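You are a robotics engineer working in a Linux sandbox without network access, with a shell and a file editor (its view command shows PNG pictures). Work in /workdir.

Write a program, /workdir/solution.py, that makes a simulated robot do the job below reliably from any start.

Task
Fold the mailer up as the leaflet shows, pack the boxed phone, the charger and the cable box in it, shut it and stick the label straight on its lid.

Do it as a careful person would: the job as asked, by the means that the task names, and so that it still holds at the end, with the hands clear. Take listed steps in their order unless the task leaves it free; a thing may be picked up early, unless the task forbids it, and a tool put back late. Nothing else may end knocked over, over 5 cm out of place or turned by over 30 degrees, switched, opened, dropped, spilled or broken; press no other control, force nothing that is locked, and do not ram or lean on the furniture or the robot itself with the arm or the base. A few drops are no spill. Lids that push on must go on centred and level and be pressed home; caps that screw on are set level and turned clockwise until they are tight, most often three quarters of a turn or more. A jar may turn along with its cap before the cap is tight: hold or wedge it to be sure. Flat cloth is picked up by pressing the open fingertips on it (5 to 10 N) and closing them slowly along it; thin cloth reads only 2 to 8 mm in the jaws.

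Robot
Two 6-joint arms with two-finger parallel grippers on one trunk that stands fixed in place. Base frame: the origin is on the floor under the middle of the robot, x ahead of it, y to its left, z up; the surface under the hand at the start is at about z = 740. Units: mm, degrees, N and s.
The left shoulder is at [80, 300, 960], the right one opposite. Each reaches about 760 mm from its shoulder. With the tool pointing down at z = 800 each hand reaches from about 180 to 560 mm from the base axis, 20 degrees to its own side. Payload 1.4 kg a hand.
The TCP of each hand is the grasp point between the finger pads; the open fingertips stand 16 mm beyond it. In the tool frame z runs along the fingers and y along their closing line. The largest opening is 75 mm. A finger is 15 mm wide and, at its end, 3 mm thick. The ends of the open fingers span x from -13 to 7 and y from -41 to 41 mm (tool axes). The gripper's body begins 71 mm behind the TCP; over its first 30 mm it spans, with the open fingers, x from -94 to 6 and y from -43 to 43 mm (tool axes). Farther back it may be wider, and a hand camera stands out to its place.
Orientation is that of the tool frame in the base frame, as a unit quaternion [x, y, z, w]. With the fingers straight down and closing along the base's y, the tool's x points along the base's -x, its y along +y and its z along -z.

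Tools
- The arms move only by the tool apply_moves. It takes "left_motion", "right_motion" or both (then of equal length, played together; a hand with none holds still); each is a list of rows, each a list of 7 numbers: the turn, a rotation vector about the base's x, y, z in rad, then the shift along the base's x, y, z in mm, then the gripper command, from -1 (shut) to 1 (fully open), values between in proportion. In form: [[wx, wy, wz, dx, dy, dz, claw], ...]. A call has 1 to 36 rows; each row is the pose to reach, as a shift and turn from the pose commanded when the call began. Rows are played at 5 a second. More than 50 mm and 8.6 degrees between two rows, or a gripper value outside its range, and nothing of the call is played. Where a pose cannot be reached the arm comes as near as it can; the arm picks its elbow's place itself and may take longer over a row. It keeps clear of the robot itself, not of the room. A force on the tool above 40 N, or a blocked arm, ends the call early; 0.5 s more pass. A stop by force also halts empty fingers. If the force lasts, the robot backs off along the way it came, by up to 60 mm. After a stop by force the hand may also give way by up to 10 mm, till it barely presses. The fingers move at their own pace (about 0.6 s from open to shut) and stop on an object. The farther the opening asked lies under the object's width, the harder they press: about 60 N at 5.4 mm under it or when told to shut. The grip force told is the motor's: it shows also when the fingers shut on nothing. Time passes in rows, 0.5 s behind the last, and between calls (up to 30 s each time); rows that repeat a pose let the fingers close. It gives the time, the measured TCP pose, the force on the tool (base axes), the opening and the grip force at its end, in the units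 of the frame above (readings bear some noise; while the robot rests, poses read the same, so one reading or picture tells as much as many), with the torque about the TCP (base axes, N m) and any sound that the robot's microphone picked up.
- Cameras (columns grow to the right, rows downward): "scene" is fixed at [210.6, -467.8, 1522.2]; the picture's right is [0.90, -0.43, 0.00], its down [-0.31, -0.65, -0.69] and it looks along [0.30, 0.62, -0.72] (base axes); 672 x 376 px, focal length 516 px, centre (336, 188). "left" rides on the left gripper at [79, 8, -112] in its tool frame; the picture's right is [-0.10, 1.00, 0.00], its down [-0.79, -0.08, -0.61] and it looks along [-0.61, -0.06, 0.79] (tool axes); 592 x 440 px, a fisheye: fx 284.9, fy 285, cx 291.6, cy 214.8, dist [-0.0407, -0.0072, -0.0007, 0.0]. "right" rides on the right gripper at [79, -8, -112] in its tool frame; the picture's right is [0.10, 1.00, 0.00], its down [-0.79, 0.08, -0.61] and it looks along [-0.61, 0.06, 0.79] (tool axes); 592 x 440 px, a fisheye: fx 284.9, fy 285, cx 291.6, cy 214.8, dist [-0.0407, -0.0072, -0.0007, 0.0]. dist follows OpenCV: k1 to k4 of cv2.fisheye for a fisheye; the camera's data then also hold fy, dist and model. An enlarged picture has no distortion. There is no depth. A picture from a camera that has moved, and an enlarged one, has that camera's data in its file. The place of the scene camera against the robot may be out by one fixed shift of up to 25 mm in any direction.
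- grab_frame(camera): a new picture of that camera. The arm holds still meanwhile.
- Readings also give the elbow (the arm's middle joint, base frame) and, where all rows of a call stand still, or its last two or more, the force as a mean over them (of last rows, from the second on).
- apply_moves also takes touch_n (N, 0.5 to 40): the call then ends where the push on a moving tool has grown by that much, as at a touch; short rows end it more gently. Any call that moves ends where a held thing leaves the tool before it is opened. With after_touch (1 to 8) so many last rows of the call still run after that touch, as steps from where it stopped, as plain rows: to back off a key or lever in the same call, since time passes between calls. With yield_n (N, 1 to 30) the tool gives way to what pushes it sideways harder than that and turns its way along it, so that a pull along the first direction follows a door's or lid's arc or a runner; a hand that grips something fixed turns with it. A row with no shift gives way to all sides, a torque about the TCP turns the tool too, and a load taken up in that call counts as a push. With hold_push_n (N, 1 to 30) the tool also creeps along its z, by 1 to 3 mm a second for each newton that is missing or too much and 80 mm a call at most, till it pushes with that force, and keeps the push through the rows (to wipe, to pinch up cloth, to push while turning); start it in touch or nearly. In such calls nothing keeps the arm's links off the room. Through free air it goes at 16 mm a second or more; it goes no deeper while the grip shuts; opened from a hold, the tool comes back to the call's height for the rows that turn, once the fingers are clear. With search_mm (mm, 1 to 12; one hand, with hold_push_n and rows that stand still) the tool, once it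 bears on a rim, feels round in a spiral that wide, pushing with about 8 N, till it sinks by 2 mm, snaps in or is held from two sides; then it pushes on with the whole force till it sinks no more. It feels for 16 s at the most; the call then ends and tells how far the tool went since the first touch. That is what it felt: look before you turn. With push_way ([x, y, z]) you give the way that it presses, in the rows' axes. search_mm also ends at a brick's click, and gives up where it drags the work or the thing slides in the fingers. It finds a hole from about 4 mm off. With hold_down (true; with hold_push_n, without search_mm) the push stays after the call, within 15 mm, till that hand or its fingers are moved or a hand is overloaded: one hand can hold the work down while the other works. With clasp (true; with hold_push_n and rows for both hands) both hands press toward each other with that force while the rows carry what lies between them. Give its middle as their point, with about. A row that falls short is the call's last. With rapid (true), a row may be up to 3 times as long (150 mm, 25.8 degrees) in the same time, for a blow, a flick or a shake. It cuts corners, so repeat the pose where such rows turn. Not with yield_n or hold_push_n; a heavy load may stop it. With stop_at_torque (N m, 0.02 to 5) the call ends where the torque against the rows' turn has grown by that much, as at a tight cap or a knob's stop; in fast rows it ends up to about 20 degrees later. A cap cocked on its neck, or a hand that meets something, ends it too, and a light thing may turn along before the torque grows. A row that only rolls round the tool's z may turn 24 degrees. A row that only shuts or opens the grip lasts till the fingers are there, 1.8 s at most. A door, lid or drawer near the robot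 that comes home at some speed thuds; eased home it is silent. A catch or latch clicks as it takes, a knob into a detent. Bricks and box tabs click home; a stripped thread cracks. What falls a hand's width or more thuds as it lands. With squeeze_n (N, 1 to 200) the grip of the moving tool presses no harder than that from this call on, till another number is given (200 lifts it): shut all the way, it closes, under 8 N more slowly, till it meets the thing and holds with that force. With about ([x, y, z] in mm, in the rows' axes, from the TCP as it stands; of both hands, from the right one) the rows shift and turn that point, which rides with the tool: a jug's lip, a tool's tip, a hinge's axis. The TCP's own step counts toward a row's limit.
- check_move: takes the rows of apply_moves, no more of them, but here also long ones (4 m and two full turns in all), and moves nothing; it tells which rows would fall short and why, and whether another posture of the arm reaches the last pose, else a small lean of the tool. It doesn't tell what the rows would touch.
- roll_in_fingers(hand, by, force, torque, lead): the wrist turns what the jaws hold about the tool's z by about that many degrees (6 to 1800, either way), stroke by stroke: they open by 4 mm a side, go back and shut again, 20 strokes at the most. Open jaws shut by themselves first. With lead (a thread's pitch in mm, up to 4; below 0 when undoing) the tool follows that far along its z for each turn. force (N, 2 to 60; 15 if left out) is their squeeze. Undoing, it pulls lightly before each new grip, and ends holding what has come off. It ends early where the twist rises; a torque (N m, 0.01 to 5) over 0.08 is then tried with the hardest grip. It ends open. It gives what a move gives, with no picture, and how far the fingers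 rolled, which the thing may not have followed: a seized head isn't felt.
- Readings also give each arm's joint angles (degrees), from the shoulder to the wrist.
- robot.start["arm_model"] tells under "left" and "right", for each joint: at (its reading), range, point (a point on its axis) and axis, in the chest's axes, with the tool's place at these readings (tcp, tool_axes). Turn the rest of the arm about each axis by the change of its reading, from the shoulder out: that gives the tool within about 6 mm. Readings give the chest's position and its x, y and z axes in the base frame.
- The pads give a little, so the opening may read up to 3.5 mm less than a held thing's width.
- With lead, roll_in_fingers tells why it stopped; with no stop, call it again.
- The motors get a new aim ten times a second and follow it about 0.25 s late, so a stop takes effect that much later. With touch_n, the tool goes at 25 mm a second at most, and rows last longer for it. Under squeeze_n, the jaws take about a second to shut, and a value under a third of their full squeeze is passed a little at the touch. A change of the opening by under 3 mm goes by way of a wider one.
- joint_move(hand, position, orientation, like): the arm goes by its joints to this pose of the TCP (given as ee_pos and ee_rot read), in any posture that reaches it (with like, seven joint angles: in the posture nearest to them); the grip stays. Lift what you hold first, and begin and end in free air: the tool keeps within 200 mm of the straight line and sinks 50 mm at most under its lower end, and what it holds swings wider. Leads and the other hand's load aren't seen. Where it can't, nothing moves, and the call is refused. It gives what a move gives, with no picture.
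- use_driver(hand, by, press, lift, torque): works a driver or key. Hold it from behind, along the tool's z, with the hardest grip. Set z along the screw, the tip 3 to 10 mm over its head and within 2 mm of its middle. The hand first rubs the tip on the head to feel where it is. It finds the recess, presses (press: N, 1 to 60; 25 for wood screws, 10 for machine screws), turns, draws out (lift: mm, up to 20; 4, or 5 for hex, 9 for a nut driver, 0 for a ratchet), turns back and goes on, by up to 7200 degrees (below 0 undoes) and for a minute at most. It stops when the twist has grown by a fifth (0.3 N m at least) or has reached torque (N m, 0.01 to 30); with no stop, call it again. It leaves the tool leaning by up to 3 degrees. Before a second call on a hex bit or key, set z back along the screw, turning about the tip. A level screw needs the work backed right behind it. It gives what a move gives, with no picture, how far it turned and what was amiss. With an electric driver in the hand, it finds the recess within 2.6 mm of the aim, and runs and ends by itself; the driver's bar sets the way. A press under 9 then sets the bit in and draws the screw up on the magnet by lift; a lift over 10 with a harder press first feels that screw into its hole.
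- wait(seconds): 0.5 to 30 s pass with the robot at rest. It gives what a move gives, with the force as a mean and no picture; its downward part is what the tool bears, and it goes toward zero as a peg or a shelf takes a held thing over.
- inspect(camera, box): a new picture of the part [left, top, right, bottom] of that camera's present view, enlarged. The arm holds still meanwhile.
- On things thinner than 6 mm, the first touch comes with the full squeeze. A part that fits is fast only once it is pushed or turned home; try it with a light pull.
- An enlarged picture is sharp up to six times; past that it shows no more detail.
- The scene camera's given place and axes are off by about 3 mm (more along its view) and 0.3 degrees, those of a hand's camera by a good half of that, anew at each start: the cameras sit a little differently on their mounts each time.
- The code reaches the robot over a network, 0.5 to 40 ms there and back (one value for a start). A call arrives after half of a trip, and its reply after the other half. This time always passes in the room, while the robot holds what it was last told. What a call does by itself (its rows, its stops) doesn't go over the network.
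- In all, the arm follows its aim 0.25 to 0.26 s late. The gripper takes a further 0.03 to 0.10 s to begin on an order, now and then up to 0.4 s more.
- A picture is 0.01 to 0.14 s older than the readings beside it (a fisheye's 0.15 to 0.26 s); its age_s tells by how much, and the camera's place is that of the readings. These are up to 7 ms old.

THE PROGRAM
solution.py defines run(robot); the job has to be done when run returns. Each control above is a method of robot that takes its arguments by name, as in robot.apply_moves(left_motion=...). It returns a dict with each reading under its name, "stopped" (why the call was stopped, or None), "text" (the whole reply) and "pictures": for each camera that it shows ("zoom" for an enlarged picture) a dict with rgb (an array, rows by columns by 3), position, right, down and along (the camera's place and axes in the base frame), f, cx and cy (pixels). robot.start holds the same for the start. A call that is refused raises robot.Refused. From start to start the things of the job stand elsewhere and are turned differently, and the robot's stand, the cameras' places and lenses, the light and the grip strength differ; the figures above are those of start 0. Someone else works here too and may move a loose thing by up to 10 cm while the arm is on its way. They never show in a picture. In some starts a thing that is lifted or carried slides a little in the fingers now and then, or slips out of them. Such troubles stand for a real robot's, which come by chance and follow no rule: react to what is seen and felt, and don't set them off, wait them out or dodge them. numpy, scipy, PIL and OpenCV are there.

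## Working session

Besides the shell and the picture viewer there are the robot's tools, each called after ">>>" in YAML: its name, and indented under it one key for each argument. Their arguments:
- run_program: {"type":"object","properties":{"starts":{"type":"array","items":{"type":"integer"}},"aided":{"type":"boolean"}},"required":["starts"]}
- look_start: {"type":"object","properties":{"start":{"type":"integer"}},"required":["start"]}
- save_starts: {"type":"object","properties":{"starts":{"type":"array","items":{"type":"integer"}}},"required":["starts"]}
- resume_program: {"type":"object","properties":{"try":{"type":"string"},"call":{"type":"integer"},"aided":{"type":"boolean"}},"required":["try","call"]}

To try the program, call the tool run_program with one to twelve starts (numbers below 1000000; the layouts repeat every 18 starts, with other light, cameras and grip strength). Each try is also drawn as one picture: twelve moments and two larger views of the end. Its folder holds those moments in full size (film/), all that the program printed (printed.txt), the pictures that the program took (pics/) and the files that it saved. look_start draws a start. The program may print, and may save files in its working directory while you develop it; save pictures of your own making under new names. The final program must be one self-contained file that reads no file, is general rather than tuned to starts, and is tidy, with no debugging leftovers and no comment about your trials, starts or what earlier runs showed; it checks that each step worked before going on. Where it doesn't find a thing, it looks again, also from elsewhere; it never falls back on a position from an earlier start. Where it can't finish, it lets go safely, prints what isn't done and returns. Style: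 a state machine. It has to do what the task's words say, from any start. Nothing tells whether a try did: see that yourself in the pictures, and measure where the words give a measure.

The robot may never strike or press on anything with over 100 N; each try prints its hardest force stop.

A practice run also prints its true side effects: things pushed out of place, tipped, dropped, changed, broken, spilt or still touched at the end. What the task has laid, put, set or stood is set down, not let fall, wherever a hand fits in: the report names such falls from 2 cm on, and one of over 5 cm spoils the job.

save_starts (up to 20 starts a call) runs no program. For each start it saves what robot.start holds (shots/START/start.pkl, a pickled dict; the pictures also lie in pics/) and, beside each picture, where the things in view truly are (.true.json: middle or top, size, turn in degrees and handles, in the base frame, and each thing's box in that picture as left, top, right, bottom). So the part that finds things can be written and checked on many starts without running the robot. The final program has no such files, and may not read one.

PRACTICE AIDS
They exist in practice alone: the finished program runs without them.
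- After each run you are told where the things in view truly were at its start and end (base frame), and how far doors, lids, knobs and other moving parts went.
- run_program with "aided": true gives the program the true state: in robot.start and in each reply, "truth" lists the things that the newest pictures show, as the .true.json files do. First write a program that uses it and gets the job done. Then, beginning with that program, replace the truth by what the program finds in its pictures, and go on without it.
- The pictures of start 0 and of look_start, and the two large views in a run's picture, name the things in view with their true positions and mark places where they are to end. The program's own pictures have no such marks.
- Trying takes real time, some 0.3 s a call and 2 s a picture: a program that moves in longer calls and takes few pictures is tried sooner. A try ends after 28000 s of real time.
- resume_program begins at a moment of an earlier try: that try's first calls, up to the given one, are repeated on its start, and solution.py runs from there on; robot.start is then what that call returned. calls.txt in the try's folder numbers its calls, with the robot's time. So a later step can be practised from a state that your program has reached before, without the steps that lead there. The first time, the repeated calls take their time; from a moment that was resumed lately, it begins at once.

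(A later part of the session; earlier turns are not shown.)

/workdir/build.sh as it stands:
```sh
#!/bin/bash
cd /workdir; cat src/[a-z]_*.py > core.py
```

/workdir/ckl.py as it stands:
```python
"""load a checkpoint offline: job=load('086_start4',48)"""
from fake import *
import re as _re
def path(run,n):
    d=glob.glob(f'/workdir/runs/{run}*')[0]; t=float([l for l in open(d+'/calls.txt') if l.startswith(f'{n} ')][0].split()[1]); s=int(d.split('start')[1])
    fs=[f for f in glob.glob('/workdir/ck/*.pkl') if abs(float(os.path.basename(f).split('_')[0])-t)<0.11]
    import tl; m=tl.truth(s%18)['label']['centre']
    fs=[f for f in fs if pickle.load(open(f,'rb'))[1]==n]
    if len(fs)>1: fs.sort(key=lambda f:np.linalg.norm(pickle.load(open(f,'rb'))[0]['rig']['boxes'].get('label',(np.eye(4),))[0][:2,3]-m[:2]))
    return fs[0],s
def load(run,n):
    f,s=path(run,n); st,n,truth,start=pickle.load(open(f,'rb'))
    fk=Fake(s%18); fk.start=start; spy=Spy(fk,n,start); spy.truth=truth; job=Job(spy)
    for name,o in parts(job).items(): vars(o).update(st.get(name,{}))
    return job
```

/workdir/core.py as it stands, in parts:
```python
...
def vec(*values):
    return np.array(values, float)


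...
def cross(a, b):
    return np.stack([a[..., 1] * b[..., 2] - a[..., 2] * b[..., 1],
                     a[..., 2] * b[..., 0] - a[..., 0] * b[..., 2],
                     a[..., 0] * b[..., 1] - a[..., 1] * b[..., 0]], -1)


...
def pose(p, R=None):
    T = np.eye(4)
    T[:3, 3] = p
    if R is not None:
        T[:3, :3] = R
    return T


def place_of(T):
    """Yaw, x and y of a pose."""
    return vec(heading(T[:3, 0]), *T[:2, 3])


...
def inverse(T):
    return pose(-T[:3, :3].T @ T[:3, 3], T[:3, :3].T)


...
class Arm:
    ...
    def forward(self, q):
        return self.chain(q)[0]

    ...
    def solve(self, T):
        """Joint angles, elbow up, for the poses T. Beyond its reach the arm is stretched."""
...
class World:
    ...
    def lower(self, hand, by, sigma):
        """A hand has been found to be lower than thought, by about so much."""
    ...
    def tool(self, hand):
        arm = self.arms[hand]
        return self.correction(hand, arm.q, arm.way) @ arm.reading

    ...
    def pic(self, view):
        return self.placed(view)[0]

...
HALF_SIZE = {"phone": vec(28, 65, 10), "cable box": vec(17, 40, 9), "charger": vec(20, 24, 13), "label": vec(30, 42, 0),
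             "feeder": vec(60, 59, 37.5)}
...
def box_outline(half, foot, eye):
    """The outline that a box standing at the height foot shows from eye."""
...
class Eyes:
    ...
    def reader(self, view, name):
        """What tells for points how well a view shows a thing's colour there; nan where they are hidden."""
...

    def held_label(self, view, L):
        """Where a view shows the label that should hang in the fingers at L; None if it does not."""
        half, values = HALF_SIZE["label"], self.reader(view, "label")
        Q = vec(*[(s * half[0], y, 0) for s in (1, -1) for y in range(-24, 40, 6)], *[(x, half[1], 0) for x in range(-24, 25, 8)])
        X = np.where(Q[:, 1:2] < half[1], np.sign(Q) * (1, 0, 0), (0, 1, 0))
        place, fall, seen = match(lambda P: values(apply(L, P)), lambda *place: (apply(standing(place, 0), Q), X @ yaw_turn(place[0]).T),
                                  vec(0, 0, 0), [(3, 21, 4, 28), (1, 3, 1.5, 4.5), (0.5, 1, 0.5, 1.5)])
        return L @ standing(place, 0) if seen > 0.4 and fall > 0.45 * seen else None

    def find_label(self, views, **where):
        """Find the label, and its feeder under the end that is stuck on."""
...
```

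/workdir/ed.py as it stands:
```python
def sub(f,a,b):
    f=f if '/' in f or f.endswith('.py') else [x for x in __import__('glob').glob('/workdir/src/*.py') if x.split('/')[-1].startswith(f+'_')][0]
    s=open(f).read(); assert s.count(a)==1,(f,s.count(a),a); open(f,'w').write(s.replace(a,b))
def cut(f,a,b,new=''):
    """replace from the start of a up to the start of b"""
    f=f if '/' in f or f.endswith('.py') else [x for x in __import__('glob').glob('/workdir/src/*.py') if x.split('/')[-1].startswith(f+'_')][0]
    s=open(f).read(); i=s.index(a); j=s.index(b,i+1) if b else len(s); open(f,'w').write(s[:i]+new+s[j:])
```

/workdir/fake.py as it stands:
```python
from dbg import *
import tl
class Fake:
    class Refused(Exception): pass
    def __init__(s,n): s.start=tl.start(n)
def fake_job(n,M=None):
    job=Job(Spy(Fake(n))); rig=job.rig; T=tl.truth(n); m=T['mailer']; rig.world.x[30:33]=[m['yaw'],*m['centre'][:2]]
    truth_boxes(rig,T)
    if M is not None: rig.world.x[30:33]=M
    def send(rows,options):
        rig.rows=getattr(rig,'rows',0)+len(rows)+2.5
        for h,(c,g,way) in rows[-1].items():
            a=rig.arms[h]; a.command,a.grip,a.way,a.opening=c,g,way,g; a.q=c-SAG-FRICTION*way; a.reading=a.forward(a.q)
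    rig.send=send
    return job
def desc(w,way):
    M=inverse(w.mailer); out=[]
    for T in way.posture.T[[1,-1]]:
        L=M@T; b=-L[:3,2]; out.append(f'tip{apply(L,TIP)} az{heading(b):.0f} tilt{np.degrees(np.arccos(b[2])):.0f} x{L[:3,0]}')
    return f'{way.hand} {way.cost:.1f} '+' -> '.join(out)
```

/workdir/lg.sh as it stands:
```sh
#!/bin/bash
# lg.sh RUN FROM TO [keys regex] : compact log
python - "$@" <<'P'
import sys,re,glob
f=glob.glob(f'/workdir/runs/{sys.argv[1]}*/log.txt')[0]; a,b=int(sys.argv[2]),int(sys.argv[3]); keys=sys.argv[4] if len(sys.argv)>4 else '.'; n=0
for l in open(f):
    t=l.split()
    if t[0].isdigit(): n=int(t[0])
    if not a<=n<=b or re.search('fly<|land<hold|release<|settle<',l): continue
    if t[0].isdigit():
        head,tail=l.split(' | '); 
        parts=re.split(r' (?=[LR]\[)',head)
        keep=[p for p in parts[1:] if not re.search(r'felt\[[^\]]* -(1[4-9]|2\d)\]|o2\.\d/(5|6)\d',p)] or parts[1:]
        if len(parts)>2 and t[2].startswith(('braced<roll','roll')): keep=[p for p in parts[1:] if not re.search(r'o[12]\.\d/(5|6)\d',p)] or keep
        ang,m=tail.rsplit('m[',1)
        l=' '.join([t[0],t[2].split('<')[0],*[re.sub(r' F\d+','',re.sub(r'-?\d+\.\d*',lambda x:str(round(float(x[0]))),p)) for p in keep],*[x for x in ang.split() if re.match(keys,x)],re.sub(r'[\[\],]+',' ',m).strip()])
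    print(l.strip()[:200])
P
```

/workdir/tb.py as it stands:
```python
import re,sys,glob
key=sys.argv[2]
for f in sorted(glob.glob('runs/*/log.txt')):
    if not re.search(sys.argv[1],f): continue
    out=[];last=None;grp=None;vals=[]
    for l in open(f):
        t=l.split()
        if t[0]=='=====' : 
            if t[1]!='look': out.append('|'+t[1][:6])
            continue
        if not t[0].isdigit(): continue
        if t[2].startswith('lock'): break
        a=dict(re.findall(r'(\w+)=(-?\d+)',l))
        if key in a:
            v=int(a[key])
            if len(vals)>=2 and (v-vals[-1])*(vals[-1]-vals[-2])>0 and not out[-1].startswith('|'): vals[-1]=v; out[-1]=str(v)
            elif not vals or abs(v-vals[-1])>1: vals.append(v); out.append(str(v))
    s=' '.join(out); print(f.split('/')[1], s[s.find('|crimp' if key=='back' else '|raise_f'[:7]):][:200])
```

```bash
cd /workdir && cat src/k_move.py; ./lg.sh 091_start11 76 90 'back|lid|flap' | cut -c1-150
```

```text
# ---------------------------------------------------------------- finding room for the work

EARS = [name for name in NAMES if "ear" in name]


class Mover(Hands):
    """Slides the mailer over the table, to where the next piece of work can be reached and has room."""

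    STEPS = vec(10, 15, 15)                                 # between the places that are tried: yaw, x, y
    PRESS = 8.0

    def __init__(self, rig, eyes):
        super().__init__(rig)
        self.eyes = eyes

    def distances(self, names):
        """A map of how far the things named are from what slides over the table."""
        gaps = [np.full(TABLE_GRID.shape[:2], 999.0)]
        for G, half in (self.rig.boxes[name] for name in names if name in self.rig.boxes):
            gaps += [box_distance(apply(inverse(G), TABLE_GRID + (self.world.table + z) * UP), 0, half) for z in (10, 40, 75)]
        return np.min(gaps, 0).astype(np.float32)

    def hindrance(self, places, loose, room):
        """For each of the places, how much harder it is to pass than bare table, and what it lacks of room for the hands
        at the points room. The loose goods can be pushed aside, if it must be."""
        world, (near, left) = self.world, self.eyes.table_edges
        hard = np.min([self.distances(("feeder", "label", "leaflet"))] + [gaps for _, gaps in self.rig.clutter], 0)
        soft = self.distances(loose)
        frames = panel_frames(np.eye(4), world.angles)
        rim = np.concatenate([apply(frames[name], EDGE_AT[(EDGE_PANEL == k) & (EDGE_ACROSS != SLOT)][::4]) for k, name in enumerate(NAMES)])
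        turns, shifts = about(2, places[:, 0]).astype(np.float32), np.insert(places[:, None, 1:], 2, 0, -1).astype(np.float32)
        P, beside = (np.float32(points) @ turns.transpose(0, 2, 1) + shifts for points in (rim, room))
        low = rim[:, 2] < 30
        from_hard, from_soft = on_map(hard, P).min(1), on_map(soft, P[:, low]).min(1)
        overhang = np.maximum(near - P[:, low, 0].min(1), P[:, low, 1].max(1) - left)
        footing = np.minimum(np.minimum(places[:, 1], P[..., 0].mean(1)) - near, left - places[:, 2] - 60)
        crossbar = (P[..., 0] - np.where(rim[:, 2] > 50, 170, 105)).min(1)
        passing = 12 * ramp(from_hard, 28, 4) ** 2 + 20 * np.maximum(4 - from_hard, 0) + 5 * ramp(from_soft, 14, 2) + 0.3 * np.maximum(-from_soft, 0)
        passing += ramp(overhang, 20, 120) + 200 * ramp(footing, 45, 15) ** 2 + 200 * ramp(crossbar, 15, -10) ** 2
        return passing, 12 * ramp(on_map(hard, beside).min(1), 40, -10) + 4 * ramp(on_map(soft, beside).min(1), 25, 0)

    def routes(self, unfit, loose, room, bother):
        """Ways over the table, the best first, to places that differ. unfit(yaw, x, y) tells how ill places suit the work,
        bother what it costs to move at all."""
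        here = self.world.place
        lines = [here[k] + step * np.arange(np.ceil((low - here[k]) / step), (high - here[k]) / step)
                 for k, (step, low, high) in enumerate(zip(self.STEPS, (here[0] - 180, min(215, here[1]), min(-225, here[2])),
                                                           (here[0] + 179, max(570, here[1] + 1), max(225, here[2] + 1))))]
        places = np.stack(np.meshgrid(*lines, indexing="ij"), -1)
        index, places = np.arange(places[..., 0].size).reshape(places.shape[:3]), places.reshape(-1, 3)
        passing, lack = self.hindrance(places, loose, room)
        links = []
        for step in list(itertools.product((-1, 0, 1), repeat=3))[14:]:
            inner = tuple(slice(max(-s, 0), n - max(s, 0)) for s, n in zip(step[1:], index.shape[1:]))
            a, b = (grid[(slice(None), *inner)].ravel() for grid in (index, np.roll(index, np.negative(step), (0, 1, 2))))
            links.append((a, b, np.linalg.norm(step * vec(0.2, 0.12, 0.12)) * (1 + (passing[a] + passing[b]) / 2)))
        a, b, length = map(np.concatenate, zip(*links))
        start = np.argmin(np.abs(places - here).sum(1))
        effort, before = csgraph.dijkstra(csr_matrix((length, (a, b)), (len(places),) * 2), False, start, True)
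        cost = effort + passing + lack + unfit(wrap(places[:, 0]), *places[:, 1:].T) + bother * (effort > 0)
        while cost.min() < 250:
            path = [np.argmin(cost)]
            while path[-1] != start:
                path.append(before[path[-1]])
            route = places[path[::-1]]
            route[:, 0] = np.unwrap(route[:, 0], period=360)
            yield route
            off = places - route[-1]
            cost[np.hypot(wrap(off[:, 0]) / 25, np.linalg.norm(off[:, 1:], axis=1) / (40 if len(route) > 1 else 10)) < 1] = np.inf

    def along(self, route, L, grip, touch):
        """The stops of a grip L, given in the mailer's frame, along a route."""
        places = [self.world.place, *route[2:-1:2], route[-1]]
        return [Stop(standing(place, self.world.table + HALF_CARD) @ L, grip, shape={"place": tuple(place)}, touch=touch) for place in places]

    def carrying_way(self, route):
        """A way to take the mailer along a route, pinched by its front wall or by the flap of its raised lid."""
        world = self.world
        handles = [handle for handle in (("front", -92, 1), ("flap", 258, -1)) if world.frames()[handle[0]][2, 1] * handle[2] < -0.75]

        def build(flip, which, u, lean):
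            name, v, inward = handles[min(int(which), len(handles) - 1)]
            L = inverse(world.mailer) @ world.frames()[name] @ tip_at(vec(u, v, 0), axes((np.tan(np.radians(lean)), inward, 0), flip * UP))
            stops = self.along(route, L, 0, (name, "lid") if name == "flap" else (name,))
            cost = (u / 45) ** 2 + (lean / 30) ** 2 + 3 * (name == "front" and abs(u) < 20)
            return cost, [shifted(stops[0], 45, 50), *stops, shifted(stops[-1], 45, 36)]
        return self.best_way(build, [(0, len(handles)), (-50, 50), (-40, 40)], count=30) if handles else None

    def dragging_way(self, route):
        """A way to drag the flat blank along a route, by open fingertips pressed on an ear. On a larger panel the table
        would keep it from turning. The fingers lead by what they slip."""
        world = self.world
        route = route[0] + (route - route[0]) * (1.15, 1, 1)
        ears = [name for name in EARS if world.frames()[name][2, 2] > 0.99]

        def build(flip, which, roll, lean):
            name = ears[min(int(which), len(ears) - 1)]
            centre = (PANELS[name]["poly"].min(0) + PANELS[name]["poly"].max(0)) / 2
            width = 42 / np.abs(polar(roll)).max()
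            L = on_toe(vec(*centre, HALF_CARD), yaw_turn(roll) @ turn((0, lean, 0)) @ axes(-UP, (0, flip, 0)))
            stops = self.along(route, L, width, [name for name in NAMES if world.frames()[name][2, 2] > 0.99])
            tips = np.array([apply(stop.T, TIP) for stop in stops])
            cost = (lean / 25) ** 2 + (60 - width) / 10 + 4 * ramp(np.linalg.norm(tips[-1] - tips[0]) / (abs(route[-1, 0] - route[0, 0]) + 1), 1.5, 0.3)
            cost += shortfall(np.minimum(tips[:, 0] - self.eyes.table_edges[0], self.eyes.table_edges[1] - tips[:, 1]), 12, 40)
            return cost, [shifted(stops[0], 55), *stops, shifted(stops[-1], 55)]
        return self.best_way(build, [(0, len(ears)), (-90, 90), (-35, 35)], count=40) if ears else None

    def slide(self, route):
        """Take the mailer along as much of a route as one grip can."""
        rig, world = self.rig, self.world
        options = [(plan, part) for plan in (self.carrying_way, self.dragging_way) for part in (14, 9, 6, 4, 2) if part < 1.5 * len(route)]
        for most, (plan, part) in itertools.product((40, PROHIBITIVE), options):
            if (way := plan(route[:part])) and way.cost < most:
                break
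        else:
            raise Trouble("the mailer cannot be slid from where it is")
        route = route[:part]
        rig.travel(way.hand, way.stops)
        self.eyes.track([rig.view(way.hand)])
        above, first, *stops, clear = way.build()
        down = -self.PRESS * UP
        if first.grip:
            self.land(way.hand, Stop(first.T, first.grip, down))
            leads = [(b.T[:3, 3] - a.T[:3, 3]) / max(gap(a.T, b.T)[0], 0.7 * gap(a.T, b.T)[1]) for a, b in zip([first] + stops, stops)]
            rig.go(way.hand, [sunk(shifted(stop, 6 * lead), down + 0.45 * self.PRESS * lead) for stop, lead in zip(stops, leads)], 60, 2)
            reached = Stop(world.tool(way.hand), first.grip)
            rig.go(way.hand, [Stop(reached.T, first.grip, down / 2), shifted(reached, 10 * UP)], 40)
        else:
            rig.go(way.hand, [shifted(first, 0, above.grip)], 80)
            rig.follow({way.hand: [first]}, 5)
            if not 1 < rig.arms[way.hand].opening < 6:
                raise Trouble("the fingers have missed the mailer")
            rig.go(way.hand, stops, 90)
            rig.follow({way.hand: [shifted(stops[-1], 0, clear.grip)]}, 3)
        rig.go(way.hand, [clear], 100)
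        world.x[30:33] = route[-1]
        self.eyes.review((5, 15))
track 77  164/173 d[1 -2 0]
78 slide L[-1 126 184] e[0 1 0] felt[0 0 -1] o50/0 flap=29 538  124 109  0
79 slide L[-1 125 184] e[0 0 0] felt[0 0 0] o2/52 flap=31 lid=2 535  125 110  0
80 slide L[-169 170 200 ] e[-6 32 16] felt[-2 -6 -5] o2/52 flap=28 lid=2 back=72 426  10 174  4
81 slide L[-164 138 184] e[-1 0 -1] felt[0 0 0] o36/0 flap=29 lid=2 back=72 426  17 170  0
82 slide L[-151 154 223] e[-1 0 -1] felt[0 0 0] o36/0 flap=29 back=64 425  18 169  0
track 85  513/583 d[0 -0 1] wingL:0!-10
track 88 FAILED 26/169 d[12 64 -64] wingL:0!-10
```

```bash
cd /workdir && grep -n -A24 '^def match' src/f_eyes.py | cut -c1-200; grep -n -A16 '^def box_outline' src/f_eyes.py | cut -c1-200;  grep -n -A22 'def reader' src/f_eyes.py | cut -c1-200; grep -n -A14 'def lower' src/d_world.py | cut -c1-200; grep -n -A12 'def aside' src/f_eyes.py | cut -c1-200; cat runs/091_start5/pics/669_right.json | cut -c1-700; grep -n -A14 'def pack_view' dbg.py | cut -c1-220
```

```text
37:def match(values, outline, place, levels):
38-    """Move a place (yaw, x, y), in ever finer steps, to where values(P) falls most from within outline(place) to
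39-    beyond it. levels give the step and span of the shift and of the turn. Returns the place, that fall and the share
40-    of the outline that is in sight."""
41-    for step, span, turn_step, turn_span in levels:
42-        grid = np.arange(-span, span + 0.01, step)
43-        shifts = np.stack(np.meshgrid(grid, grid, [0.0]), -1).reshape(-1, 1, 3)
44-        found = []
45-        for yaw in place[0] + np.arange(-turn_span, turn_span + 0.01, turn_step):
46-            Q, X = outline(yaw, *place[1:])
47-            fall = values(Q - max(step, 1.5) * X + shifts) - values(Q + max(step, 1.5) * X + shifts)
48-            k = np.argmax(np.nansum(fall, 1))
49-            found.append((np.nansum(fall[k]) / len(Q), np.isfinite(fall[k]).mean(), vec(yaw, *(place[1:] + shifts[k, 0, :2]))))
50-        score, seen, place = max(found, key=lambda item: item[0])
51-    return place, score, seen
52-
53-
54-def box_outline(half, foot, eye):
55-    """The outline that a box standing at the height foot shows from eye."""
56-    X = np.repeat(vec((1, 0, 0), (0, 1, 0), (-1, 0, 0), (0, -1, 0)), 8, 0)
57-    Q = (X + cross(UP, X) * np.tile(np.linspace(-0.85, 0.85, 8), 4)[:, None]) * half
58-
59-    def outline(yaw, x, y):
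60-        R = yaw_turn(yaw)
61-        P, out = Q @ R.T + (x, y, foot), X @ R.T
54:def box_outline(half, foot, eye):
55-    """The outline that a box standing at the height foot shows from eye."""
56-    X = np.repeat(vec((1, 0, 0), (0, 1, 0), (-1, 0, 0), (0, -1, 0)), 8, 0)
57-    Q = (X + cross(UP, X) * np.tile(np.linspace(-0.85, 0.85, 8), 4)[:, None]) * half
58-
59-    def outline(yaw, x, y):
60-        R = yaw_turn(yaw)
61-        P, out = Q @ R.T + (x, y, foot), X @ R.T
62-        return P + np.outer(((eye - P) * out).sum(1) < 0, 2 * half[2] * UP), out
63-    return outline
64-
65-
66-class Eyes:
67-    """Finds the mailer and the things round it, and follows the mailer's shape."""
68-
69-    # Where the left hand's camera goes to look round, and what it looks at; the right hand mirrors it.
70-    LOOKOUTS = [((230, 170, 1120), (400, 90, 740)), ((290, 280, 1100), (520, 300, 740)), ((250, 290, 1080), (300, 300, 740))]
77:    def reader(self, view, name):
78-        """What tells for points how well a view shows a thing's colour there; nan where they are hidden."""
79-        colour, shown = view.colour + 3, view.maps[..., 3] > 0
80-        if name == "mailer":
81-            image = view.maps[..., 2]
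82-        else:
83-            r, g, b = colour.transpose(2, 0, 1)
84-            table = shown & (b > 1.25 * r) & (b > 1.08 * g) & (b < 1.9 * r) & (b > 35)
85-            if table.mean() > 0.08 or view.camera not in self.table_colour:
86-                self.table_colour[view.camera] = np.median(colour[table if table.any() else shown], 0)
87-            r, g, b = np.log(colour / self.table_colour[view.camera]).transpose(2, 0, 1)
88-            image = tinted(name, r - g, b - g, g)
89-            if name in HALF_SIZE:
90-                image = cv2.morphologyEx(image, cv2.MORPH_CLOSE, np.ones((5, 5), np.uint8))
91-        pic, image = self.world.pic(view), np.where(shown, image, np.nan).astype(np.float32)
92-
93-        def values(P):
94-            px = project(P.reshape(-1, 3), pic).astype(np.float32).reshape(*P.shape[:2], 2)
95-            return cv2.remap(image, px[..., 0], px[..., 1], cv2.INTER_LINEAR, borderValue=np.nan)
96-        return values
97-
98-    def look_round(self, aside=0.0):
99-        """Pictures of the whole table, from places that lie up to so many millimetres from the usual ones."""
180:    def lower(self, hand, by, sigma):
181-        """A hand has been found to be lower than thought, by about so much."""
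182-        arm, H = self.arms[hand], np.zeros(self.SIZE)
183-        H[self.OFFSET[hand]] = H[self.LOCAL[hand]] = arm.jacobian(arm.q, arm.reading[:3, 3])[5]
184-        self.P[self.LOCAL[hand], self.LOCAL[hand]] += np.diag(4 * self.LOCAL_SIGMA ** 2)
185-        gain = self.P @ H / (H @ self.P @ H + sigma ** 2)
186-        self.x -= gain * by
187-        self.P -= np.outer(gain, H @ self.P)
188-
189-    def true_joints(self, hand, q, way):
190-        return q + self.offset(hand) - LASH * way
191-
192-    def tool(self, hand):
193-        arm = self.arms[hand]
194-        return self.correction(hand, arm.q, arm.way) @ arm.reading
325:    def aside(self, hand, stop, target):
326-        """A stop near another from which the hand's camera sees a target at another angle."""
327-        sight = unit(target - apply(stop.T, LENS))
328-
329-        def cost(x):
330-            other = shifted(stop, x)
331-            return self.rig.rate(hand, [other], {})[0] + ((np.linalg.norm(cross(x, sight)) - 80) / 15) ** 2 + (x @ sight / 30) ** 2, other
332-        return search(cost, [(-80, 80), (-80, 80), (0, 80)], self.rig.rng, 20)[1]
333-
334-    def review(self, moved=(3, 10), hands=HANDS, **ranges):
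335-        """Look at the whole mailer with a hand's camera and the scene camera."""
336-        rig, frames = self.rig, self.world.frames()
337-        middle = apply(self.world.mailer, (0, 60, 40))
{"position": [193.0, -367.5, 952.3], "right": [-0.6949, 0.2041, -0.6895], "down": [0.0694, 0.9735, 0.2182], "along": [0.7157, 0.1038, -0.6906], "f": 284.9, "cx": 291.6, "cy": 214.8, "fy": 285.0, "dist": [-0.0407, -0.0072, -0.0007, 0.0], "model": "fisheye", "age_s": 0.216}
208:def pack_view(v):
209-    d={k:x for k,x in vars(v).items() if k not in('maps','colour')}; d['raw']={**v.raw,'rgb':cv2.imencode('.png',v.raw['rgb'])[1]}; d['rest']=v.rest.copy(); return d
210-def unpack_view(d):
211-    v=View(d['camera'],{**d['raw'],'rgb':cv2.imdecode(d['raw']['rgb'],1)},d['hands'],d['balls'],d['q'],d['way'],d.get('goods',())); v.rest=d['rest'].copy(); return v
212-def off_text(job):
213-    r=job.rig.robot; w=job.world; T=r.angles(False); m=r.mailer()
214-    bad=' '.join(f"{k.replace('front ear','fe').replace('back ear','be')}:{w.angles[k]:.0f}!{v}" for k,v in T.items() if abs(v-w.angles[k])>5)
215-    return f'd[{wrap(w.x[30]-m[3]):.0f} {w.x[31]-m[0]:.0f} {w.x[32]-m[1]:.0f}] {bad}'
216-def goods_text(job):
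217-    T=job.rig.robot.truth; m=T['mailer']; M=inverse(pose(m['centre'],yaw_turn(m['yaw'])))
218-    return ' '.join(f"{n[:3]}{apply(M,T[n]['centre']).round().astype(int).tolist()}{wrap(T[n]['yaw']-m['yaw']):.0f}".replace(' ','') for n in ('boxed phone','charger','cable box','label') if n in T and np.abs(apply(M
219-def watched(job,troubles=3,until=None,again=2):
220-    """checkpoints, truth against estimate, recordings of every track"""
221-    rig=job.rig; r=rig.robot; w=job.world; e=job.eyes; left=[troubles]; last=[None]
222-    fit=w.fit
```

```bash
cd /workdir && export OMP_NUM_THREADS=1 && cat > e1.py <<'P'
from ed import *
sub('f','''    def held_label(self, view, L):''','''    def gauge_label(self, view):
        """Correct the height at which a hand is thought to be, by how large its picture shows the label."""
        L, eye, steps = self.rig.boxes["label"][0], self.world.pic(view)["position"], np.linspace(-8, 8, 65)
        Q, X = box_outline(HALF_SIZE["label"], L[2, 3], eye)(*place_of(L))
        across = self.reader(view, "label")(Q[:, None] + steps[:, None] * X[:, None])
        clear = (across[:, :4].min(1) > 0.7) & (across[:, -4:].max(1) < 0.3) & np.isfinite(across).all(1)
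        Q, X, out = Q[clear] - L[:3, 3], X[clear], 16 * across[clear].mean(1) - 8
        A, weights = np.column_stack([(Q * X).sum(1), X[:, :2], cross(Q, X)[:, 2]]), np.ones(len(out))
        if len(out) > 15:
            for _ in range(8):
                fit = np.linalg.lstsq(A * weights[:, None], out * weights, rcond=None)[0]
                weights = 1 / np.hypot(1, (out - A @ fit) / 0.3)
            self.world.lower(view.camera, (eye[2] - L[2, 3]) * fit[0] / (1 + fit[0]), 1.0)

    def held_label(self, view, L):''')
P
python e1.py && ./build.sh && cat > t_gl.py <<'P'
from ckl import *
import json,glob,sys
def cam(p): return pose(vec(*p['position']),np.array([p['right'],p['down'],p['along']]).T)
job=load('091_start5',597); rig=job.rig; w=job.world; arm=rig.arms['right']
rec=pickle.load(open(sorted(glob.glob('runs/091_start5/tr_*'))[-1],'rb'))
for f in sorted(glob.glob('runs/091_start5/tr_*'))[::-1]:
    vs=[v for v in pickle.load(open(f,'rb'))['views'] if v['camera']=='right']
    if vs: v=vs[0]; break
mount=inverse(arm.forward(v['q']))@cam(v['raw'])
x0,P0,B=w.x.copy(),w.P.copy(),dict(rig.boxes)
for n in (656,659,661,663,665,667,669):
    w.x[:]=x0; w.P[:]=P0; rig.boxes.update(B)
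    p=json.load(open(f'runs/091_start5/pics/{n}_right.json')); p={k:np.array(x) if isinstance(x,list) else x for k,x in p.items()}; p['rgb']=cv2.imread(f'runs/091_start5/pics/{n}_right.png')[...,::-1].copy()
    arm.reading=cam(p)@inverse(mount); arm.q=arm.solve(arm.reading); arm.opening=32
    view=rig.view('right',p); out=[]
    for k in range(3):
        ok=job.eyes.find_label([view],near=B['label'][0][:2,3],radius=130); z=w.tool('right')[2,3]
        job.eyes.gauge_label(view); out.append((ok,place_of(rig.boxes['label'][0]).round(1).tolist(),round(w.tool('right')[2,3]-z,1)))
    print(n,*out)
P
python t_gl.py
```

```text
656 (True, [-113.8, 336.9, -414.3], np.float64(-0.9)) (True, [-113.8, 335.8, -414.0], np.float64(-0.2)) (True, [-113.8, 335.9, -414.2], np.float64(-0.0))
659 (True, [-115.5, 350.5, -417.6], np.float64(-6.6)) (True, [-114.8, 341.9, -415.7], np.float64(1.7)) (True, [-115.5, 345.1, -416.8], np.float64(-0.3))
661 (True, [-114.8, 348.1, -414.6], np.float64(-2.5)) (True, [-115.5, 341.9, -412.7], np.float64(1.4)) (True, [-114.8, 345.7, -413.7], np.float64(-0.7))
663 (True, [-115.5, 346.2, -416.9], np.float64(-1.5)) (True, [-116.2, 343.6, -416.8], np.float64(0.3)) (True, [-115.5, 344.4, -417.0], np.float64(-0.1))
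665 (True, [-115.2, 348.2, -414.9], np.float64(-0.9)) (True, [-115.2, 346.3, -414.5], np.float64(0.4)) (True, [-115.2, 347.2, -414.6], np.float64(-0.2))
667 (True, [-114.8, 347.9, -416.2], np.float64(-3.2)) (True, [-114.8, 342.7, -414.8], np.float64(0.6)) (True, [-114.8, 344.0, -415.2], np.float64(-0.1))
669 (True, [-114.5, 348.9, -413.9], np.float64(-2.3)) (True, [-114.8, 343.2, -412.3], np.float64(1.5)) (True, [-114.5, 346.7, -413.5], np.float64(-1.0))
```

```bash
cd /workdir && grep -v '^  File\|^    ' runs/091_start9/out.txt | cut -c1-170 | head -12; n=$(grep -n 'raise_back' runs/091_start9/log.txt | head -1 | cut -d: -f1); sed -n "$n,\$p" runs/091_start9/log.txt | grep -v 'fly<' | head -24 | cut -c1-200 | sed 's/ F[0-9]* / /g; s/\.[0-9]//g'; sed -n '/def review/,$p' src/f_eyes.py; sed -n '/def track/,/def lookout/p' src/f_eyes.py
```

```text
survey:  m69,514,127 d[0 1 3]   CK21 t19 c3
  slide 69,514,127 for [ 19 395  10] -> 52,459,112 #32 d[0 0 4] 
  slide 52,459,112 for [ 22 399  11] -> 53,447,78 #42 d[-0 1 5] 
  slide 53,447,78 for [ 23 403   8] -> 30,405,33 #52 d[1 2 4] 
lift_flap: flap=26 m31,405,31 d[0 0 6]   CK79 t151 c21
  slide 31,405,31 for [ 21 405   7] -> 27,394,15 #89 d[0 1 6] 
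raise_back: flap=29 lid=12 back=6 m27,395,19 d[0 0 6]   CK116 t225 c31
raise_back: flap=30 lid=19 back=8 m26,395,20 d[1 0 6]   CK140 t275 c37
raise_back: flap=30 lid=24 back=9 m26,396,20 d[1 -0 6]   CK164 t324 c44
  slide 26,396,20 for [ 17 411 116] -> 16,409,108 #174 d[0 -0 6] 
raise_back: flap=30 lid=28 back=9 m15,411,109 d[1 -1 5]   CK198 t415 c109
===== raise_back
  track 81  141/148 d[1 0 5] 
82 t159 land<slide R[-119 -86 5] e[-1. -0 -1] felt[0 0 1] o59/0 | flap=26 m[405, 31][31, 0]
83 t162 land<slide R[-117 -84 2. ] e[1 1 3] felt[0 -1 -10] o59/0 | flap=26 m[405, 31][31, 0]
84 t163 slide<slid R[-149 -86. 2] e[5. -0 3] felt[-4 0 -10] o59/0 | flap=26 m[395, 15][27, 0]
85 t165 slide<slid R[-148. -87 13] e[1 -1 1] felt[0 0 -1] o59/0 | flap=26 m[394, 15][27, 0]
86 t166 slide<slid R[-147 -86 58] e[3 -0. 1] felt[0 0 -1] o59/0 | flap=26 m[394, 15][27, 0]
  track 89  560/597 d[0 1 6] 
  track 91  229/238 d[0 1 5] 
92 t178 hold<push_held R[-67. -14 18] e[-1 2 -0] felt[-1 -2 2] | m[394, 15][27, 0]
93 t180 land<hold R[-63 -17 7] e[2 -1. -0] felt[0 0 0] | m[394, 15][27, 0]
94 t183 land<hold R[-67 -14 -0] e[-1 1 -0] felt[1 0 -18] | m[395, 19][27, 0]
  track 96  146/153 d[0 1 6] 
97 t188 push<push_held L[-3 281 2. ] e[3 1 -0] felt[0 -1 -1] R[-70 -18 -0] e[-1 2 -0] felt[1 0 -18] | flap=26 m[395, 19][27, 0]
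98 t189 braced<drive L[-0 278 4] e[6 -1 2] felt[-1 -3 -3] R[-71. -18 -0] e[-1 2 -0] felt[1 1 -18] | flap=29 m[395, 19][27, 0]
99 t191 braced<drive L[-1 251 75] e[5 -2 1] felt[-1 -2 -2] R[-70 -18 -0] e[-1 2 -0] felt[1 1 -18] | flap=41 lid=8 back=10 m[395, 19][27, 0]
100 t193 braced<drive L[-1 224 118] e[5 3 -0] felt[-2 -2 -2] R[-70 -18 -0] e[-1 2 -0] felt[1 0 -18] | flap=46 lid=13 back=18 m[395, 19][27, 0]
101 t195 braced<drive L[-8 192 146] e[-2. 8 -4] felt[-1 -2 0] R[-70 -18 -0] e[-1 2 -0] felt[1 0 -18] | flap=50 lid=20 back=23 m[395, 19][27, 0]
102 t196 braced<drive L[-9 188 148] e[-2 4 -2] felt[-1 -4 1] R[-70 -18 -0] e[-1 2 -0] felt[1 2 -18] | flap=50 lid=22 back=23 m[395, 19][27, 0]
103 t197 braced<drive L[-6 135 176] e[0 -7 0] felt[0 -2 0] R[-70 -18 -0] e[-1 3. -0] felt[1 2 -18] | flap=46 lid=40 back=27 m[395, 19][27, 0]
104 t199 braced<drive L[-8 91 190] e[-1 -8 0] felt[0 0 1] R[-70 -18 -0] e[-1 2 -0] felt[1 1 -18] | back=6 lid=12 m[395, 19][27, 0]
105 t201 braced<drive L[-9 54 193] e[-2 -1 -0] felt[0 0 0] R[-70 -18 -1. ] e[-1 2 -0] felt[1 0 -18] | back=6 lid=12 m[395, 19][27, 0]
106 t203 braced<drive L[-10 11 187. ] e[-3 0 -2] felt[0 0 0] R[-70 -18 -0] e[-1 2 -0] felt[1 0 -18] | back=6 lid=12 m[395, 19][27, 0]
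107 t204 braced<drive L[-10. -29 171] e[-2 1 -2] felt[0 0 0] R[-70 -18 -0] e[-1 2 -0] felt[1 0 -18] | back=6 lid=12 m[395, 19][27, 0]
    def review(self, moved=(3, 10), hands=HANDS, **ranges):
        """Look at the whole mailer with a hand's camera and the scene camera."""
        rig, frames = self.rig, self.world.frames()
        middle = apply(self.world.mailer, (0, 60, 40))
        target = np.mean([middle] + [card_cloud(frames, set(NAMES) - set(ranges)).mean(0)] * bool(ranges), 0)
        self.track([self.lookout(target, hands, list(ranges)), rig.close_up(middle, 190)], moved, **ranges)
    def track(self, views, moved=(1, 3), **ranges):
        """Bring the mailer's place and shape up to date from views. It may have turned and shifted by about moved, and the
        hinges named lie within their ranges. If the views do not fit then, it is sought farther away."""
        world, fits = self.world, []
        x, P = world.x.copy(), world.P.copy()
        for span, turn_span in ((0, 0), (32, 8), (112, 40), (208, 176)):
            if span < min(3 * moved[1] - 20, 100):
                continue
            world.x, world.P = x.copy(), P.copy()
            for view in views:
                view.rest[:] = 0
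            if span:
                world.x[30:33] = max((self.seek_mailer(view, world.place, span, turn_span) for view in views), key=lambda item: item[1])[0]
            world.loosen(*((2, 6) if span else moved), 1.5)
            world.scan(views, ranges)
            found, sought = world.fit(views)
            fits.append(((found + 10) / (sought + 12) - 0.04 * len(fits), world.x, world.P, [view.rest.copy() for view in views]))
            if fits[-1][0] > 0.6:
                return
        share, world.x, world.P, rests = max(fits, key=lambda fit: fit[0])
        for view, rest in zip(views, rests):
            view.rest = rest
        if share < 0.45:
            world.x, world.P = x, P
            raise Trouble("the mailer is not where or as it should be")

    def blindness(self, posture, other, hinges):
        """How badly the camera of a posture shows the angles of these hinges, past its own gripper and the other one."""
        T, frames = posture.T[0], self.world.frames()
        eye = apply(T, LENS)
        panel, Q, X, kind = visible_edges(frames, eye, [NAMES.index(name) for name in hinges])
        sight = (Q - eye) / np.linalg.norm(Q - eye, axis=1)[:, None] ** 2
        seen = (units(sight) @ T[:3, :3] @ LENS_AXIS > 0.75) * np.where(kind == AGAINST_ROOM, 1, 0.4)
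        for gripper, reach in ((posture, units(sight)[:, None] * np.arange(50, 160, 18)[:, None]), (other, (Q - eye)[:, None] * np.arange(0.3, 1, 0.1)[:, None])):
            seen = seen * (gripper.distance((eye + reach).reshape(-1, 3)).reshape(reach.shape[:2]).min(1) > 8)
        cost = 0
        for name in hinges:
            point, axis = hinge_line(frames, name)
            told = ((cross(axis, Q - point) * X).sum(1) * np.linalg.norm(sight, axis=1)) ** 2 @ (seen * (panel == NAMES.index(name)))
            cost += 0.3 / (told + 0.03)
        return cost

    def lookout(self, target, hands=HANDS, hinges=(), steep=False):
```

```bash
cd /workdir && python tb.py '091_' back | cut -c1-190; python tlk.py 091 | cut -c1-150; ./lg.sh 091_start10 165 180 'back|lid|be' | cut -c1-150;  ./lg.sh 091_start10 322 345 'back|outer|top|inner' | cut -c1-150
```

```text
091_start0 |crimp_ 141 83 |raise_ |make_s 73 92 82 86
091_start1 |crimp_ 141 85 |raise_ |make_s 72 90 79 82
091_start10 |crimp_ 116 82 |raise_ |raise_ |make_s 80 86 75 82
091_start11 4
091_start13 |crimp_ 140 82 |raise_ 78 |make_s 74 92 79 81
091_start15 |crimp_ 140 92 |raise_ 80 |make_s 74 92 81 84
091_start16 |crimp_
091_start17 |crimp_ 140 82 |raise_ |raise_ 74 |crimp_ 92 |make_s 84 86 78 92 80 85
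091_start3 |crimp_ 140 81 |raise_ |make_s 73 90 79 83
091_start5 |crimp_ 143 85 |raise_ |make_s 80 82 78 88 83 88 85
091_start6 |crimp_ 141 83 |raise_ 80 |make_s 83 77 92 80 91
091_start9 9
091_start0 269 B82->84 F86 be90 maxtop99 | S24F29:71 CLICK
091_start0 383 B85->None F88 be90 maxtop99 | CLICK
091_start1 316 B79->83 F88 be90 maxtop74 | S23F27:69 S30F29:67 S14F29:69
091_start1 361 B82->83 F88 beNone maxtop0 | S51F10:None S51F10:None S51F10:None S51F10:None S51F10:None S51F10:None S51F11:None S51F11:None S51F11:Non
091_start1 396 B82->83 F86 beNone maxtop0 |
091_start1 431 B82->82 F88 beNone maxtop0 | S51F10:None S51F11:None S51F11:None S51F11:None S51F11:None S51F10:None S51F11:None S51F11:None S51F11:Non
091_start10 281 B80->82 F87 be90 maxtop76 | S24F27:70 S15F26:71
091_start10 326 BNone->81 F88 beNone maxtop0 | S59F11:None S59F11:None S59F11:None S59F11:None S60F11:None S59F11:None S59F11:None S59F11:None S59F12:
091_start10 361 BNone->81 F86 beNone maxtop0 |
091_start10 396 B81->81 F88 beNone maxtop0 | S59F11:None S59F11:None S59F11:None S59F11:None S59F12:None S59F12:None S59F12:None S59F12:None S59F11:No
091_start13 243 B79->82 F88 be90 maxtop74 | S33F28:68
091_start13 288 BNone->81 F88 beNone maxtop0 |
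091_start13 323 BNone->80 F88 beNone maxtop0 |
091_start13 347 BNone->80 F88 beNone maxtop0 |
091_start15 236 B82->83 F88 be90 maxtop89 | S17F29:77
091_start15 360 B84->None F88 beNone maxtop90 | CLICK
091_start17 273 B81->85 F88 be90 maxtop93 | CLICK S12F22:82
091_start17 392 B85->None F87 be90 maxtop98 | CLICK
091_start3 220 B80->84 F87 be89 maxtop81 |
091_start3 254 BNone->80 F86 be90 maxtop66 | S34F28:60
091_start3 289 BNone->79 F85 beNone maxtopNone |
091_start3 315 BNone->79 F86 beNone maxtopNone |
091_start5 255 B84->83 F87 be90 maxtop95 | S34F28:73 CLICK
091_start5 358 B84->None F87 be90 maxtop98 | CLICK
091_start6 232 B81->91 F87 be141 maxtop92 | S23F16:91
091_start6 266 BNone->83 F86 be90 maxtop88 | CLICK
091_start6 343 B84->None F87 be80 maxtop36 |
091_start6 400 B86->None F88 be90 maxtop44 |
091_start6 434 BNone->None F87 be80 maxtop24 |
091_start6 458 B86->None F88 be92 maxtop51 |
166 push L[57 -118 7] e[2 2 2] felt[0 0 -1] beR=-5 back=82 lid=-13 394  17 -89  0
167 braced L[57 -110 19] e[2 3 3] felt[0 2 0] beR=-5 back=82 lid=-13 394  17 -89  0
168 braced L[57 -103 29] e[2 3 3] felt[0 4 1] beR=-5 back=82 lid=-14 394  17 -89  1
169 braced L[57 -97 35] e[2 -2 0] felt[-3 2 4] beR=-5 back=82 lid=-14 395  17 -89  1
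170 braced L[57 -86 43] e[2 -2 1] felt[0 4 -1] beR=-5 back=82 lid=-14 395  17 -89  1
171 braced L[56 -67 49 ] e[2 3 3] felt[0 4 -1] beR=-5 back=82 lid=-14 396  17 -89  0
172 braced L[56 -56 49] e[2 1 2] felt[-1 2 0] beR=-5 back=82 lid=-14 396  17 -89  0
173 braced L[56 -45 47] e[2 1 2 ] felt[-1 2 -1] beR=-5 back=82 lid=-14 396  17 -89  0
174 braced L[56 -37 43] e[3 -1 2] felt[-1 2 -2] beR=-5 back=82 lid=-14 396  17 -89  0
175 braced L[55 -30 36] e[2 -2 0] felt[-1 3 -3] beR=-5 back=82 lid=-14 396  17 -89  0
176 braced L[53 -39 18] e[-2 -19 -11] felt[-2 4 -8] beR=-5 back=82 lid=-14 396  17 -89  0
177 braced L[53 -38 19] e[-1 -18 -10] felt[-2 6 -6] beR=-5 back=82 lid=-14 396  17 -89  0
178 braced L[53 -37 19] e[-1 -17 -10] felt[-1 7 -4] beR=-5 back=82 lid=-14 396  17 -89  0
179 braced L[54 -36 20] e[-1 -16 -10] felt[-1 8 -2] beR=-5 back=82 lid=-14 396  18 -89  0
180 braced L[62 14 47] e[7 34 18] felt[0 6 -4] beR=-5 back=81 lid=-14 397  18 -90  0
322 pinch L[-44 -56 32] e[1 3 1] felt[0 0 0] o2/59 innerR=65 topR=40 outerR=51 402  17 -91  0
323 pinch L[-46 -58 30] e[-1 1 -1] felt[0 0 -10] o2/59 innerR=65 topR=40 outerR=51 401  18 -91  0
track 325  167/235 d[-1 -1 -6] topR:55!40 innerR:50!65
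326 braced R[135 -13 68] e[-1 0 2] felt[0 0 0] o62/0 topR=40 innerR=65 outerR=51 401  18 -91  0
327 braced R[97 -12 74 ] e[-3 1 5 ] felt[-1 0 0] o62/0 topR=39 innerR=65 outerR=70 401  18 -91  0
328 braced R[77 -13 71] e[-3 0 4] felt[-1 0 0] o62/1 topR=39 innerR=65 outerR=89 back=80 401  18 -91  0
329 braced R[73 -8 64 ] e[-6 9 7] felt[-1 -1 -2] o50/0 topR=38 innerR=65 outerR=90 back=80 402  19 -91  0
330 braced R[74 -12 47] e[-6 7 3] felt[-1 -1 -1] o46/0 innerR=74 topR=45 outerR=89 back=80 402  19 -91  0
331 braced R[83 -17 28] e[0 2 -1] felt[0 -1 -1] o42/0 innerR=93 outerR=88 topR=52 back=80 402  19 -91  0
332 braced R[86 -17 17] e[0 2 1] felt[0 0 -2] o33/1 innerR=101 outerR=89 topR=57 back=80 402  19 -91  0
333 braced R[87 -17 17 ] e[-2 2 0 ] felt[0 0 0] o22/3 innerR=107 outerR=89 topR=57 back=80 402  19 -91  0
334 lock R[93 -17 17] e[0 2 -4] felt[1 -1 2] o8/30 outerR=90 innerR=120 topR=59 back=81 401  18 -91  0
335 lock L[-47 -59 30] e[-1 2 -1] felt[0 0 -11] o2/59 R[93 -18 12] e[0 1 -9] felt[0 1 -29] o8/30 outerR=90 innerR=120 topR=60 back=82 401  18 -91  0
336 lock R[93 -17 17] e[0 2 -4] felt[0 -1 2] o8/30 outerR=90 innerR=119 topR=60 back=82 401  18 -91  0
337 lock R[92 -18 21] e[-1 1 -2] felt[0 0 1] o12/2 innerR=116 outerR=90 topR=60 back=82 401  18 -91  0
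338 lock R[93 -19 21] e[0 0 0] felt[0 0 0] o8/35 innerR=119 outerR=90 topR=60 back=82 401  18 -91  0
339 lock L[-47 -59 30] e[-1 2 -1] felt[0 0 -11] o2/59 R[95 -22 14] e[2 -4 -7] felt[0 1 -29] o8/36 innerR=119 outerR=90 topR=61 back=82 401  18 -91  0
340 lock R[93 -19 20] e[0 0 -1] felt[0 -1 1] o8/36 innerR=119 outerR=90 topR=61 back=82 401  18 -91  0
341 lock R[93 -19 26] e[0 0 3] felt[0 0 -1] o8/33 innerR=118 outerR=90 topR=61 back=82 401  18 -91  1
342 lock R[94 -20 26] e[1 -2 4] felt[-1 0 -2] o8/37 innerR=119 outerR=90 topR=61 back=82 401  18 -91  1
343 lock R[96 -25 16] e[3 -6 -5] felt[-1 1 -31] o8/37 innerR=119 outerR=90 topR=61 back=82 401  19 -91  0
344 lock R[94 -20 25] e[1 -1 4] felt[-1 1 -2] o8/36 innerR=119 outerR=90 topR=61 back=82 401  19 -91  0
345 lock R[91 -19 23] e[-2 0 0] felt[0 0 1] o12/0 innerR=114 outerR=90 topR=62 back=82 401  19 -91  0
```

```bash
cd /workdir && python - <<'P'
import re
for s in (1,5,15,17,10):
    out=[];on=False;last=None
    for l in open(f'runs/091_start{s}/log.txt'):
        t=l.split()
        if t[0]=='=====':
            if t[1]=='crimp_back': on=True
            if on and t[1]!='look': out.append('|'+t[1][:7])
            continue
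        if not on or not t[0].isdigit(): continue
        if t[2].startswith('lock'): break
        a=dict(re.findall(r'(\w+)=(-?\d+)',l))
        if 'back' in a:
            v=a['back']
            if v!=last: out.append(f"{t[1][1:]}{t[2][:2]}:{v}")
            last=v
    print(s,' '.join(out),'\n')
P
grep 'crimp<' runs/091_start1/log.txt | sed 's/\.[0-9]//g' | cut -c1-170
```

```text
1 |crimp_b 481fl:64 494st:79 500st:84 502cr:85 504br:118 510cr:141 523cr:94 530fl:85 |raise_f 573br:84 |make_si 615pi:83 628br:81 630br:80 631br:77 632br:76 634br:72 698br:78 699br:90 703br:80 713ro:79 728br:80 735br:81 737br:82 

5 |crimp_b 255ho:60 275cr:77 277br:117 283cr:143 296cr:98 302fl:85 |raise_f 317la:84 |make_si 394sl:83 395sl:82 422pi:81 423pi:80 434br:81 435br:82 439br:79 441br:80 452br:78 502br:80 503br:88 507br:86 512fl:85 515fl:84 522ro:83 534br:84 539br:87 540br:88 541br:85 

15 |crimp_b 243fl:61 257st:77 258st:80 266wi:117 268cr:140 281cr:92 |raise_f 310fl:80 |make_si 371pi:79 385br:77 388br:78 391br:77 392br:76 401br:74 452br:78 453br:92 457br:82 471ro:81 483br:82 488br:83 489br:84 494br:83 

17 |crimp_b 224fl:64 238st:82 239st:86 240cr:89 248cr:140 270fl:82 |raise_f |raise_f 342la:77 348br:76 355br:75 358br:74 |crimp_b 397la:73 407st:88 431cr:92 |make_si 460fl:85 463pi:84 473br:85 475br:86 478br:84 479br:83 482br:82 492br:78 552pu:82 553br:92 556br:85 562fl:83 566fl:81 578br:80 582br:81 584br:82 590br:84 593br:85 

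10 |crimp_b 288fl:65 294la:64 302st:78 303st:84 305cr:86 307br:116 329cr:82 |raise_f 372br:81 |raise_f |make_si 455pi:80 465br:84 467br:86 469br:82 470br:81 471br:79 484br:75 568br:76 569br:80 586ro:79 601br:80 606br:81 610br:82 

212 t493 crimp<crimp_back L[-77 -29 1] e[-0 4 0] felt[0 -1 -17] F25 R[5 107 171] e[0 -1 -4] felt[0 0 1] F5 o74/0 | flap=30 front=17 back=64 m[378, -66][-87, 0]
215 t502 crimp<crimp_back L[-76 -29 1] e[-0 4 0] felt[-1 -1 -16] F24 R[25 63 151] e[1 1. 2. ] felt[-1 0 -1] F10 o2/51 | flap=3 lid=4 front=17 back=85 m[379, -66][-87, 0]
219 t510 crimp<crimp_back R[27 -29 118] e[3 -10 -0] felt[-2 2 -24] F20 o2/51 | lid=-32 beL=-9 back=141 m[376, -68][-86, 0]
221 t523 crimp<crimp_back R[24 79 149] e[0 3 1] felt[0 -1 -1] F14 o2/51 | flap=3 lid=-15 beL=-12 back=94 m[386, -63][-87, 0]
222 t526 crimp<crimp_back R[33 123. 231] e[-0 2 2] felt[0 0 0] F15 o75/0 | flap=11 beL=-12 lid=-16 front=17 m[383, -64][-87, 0]
```

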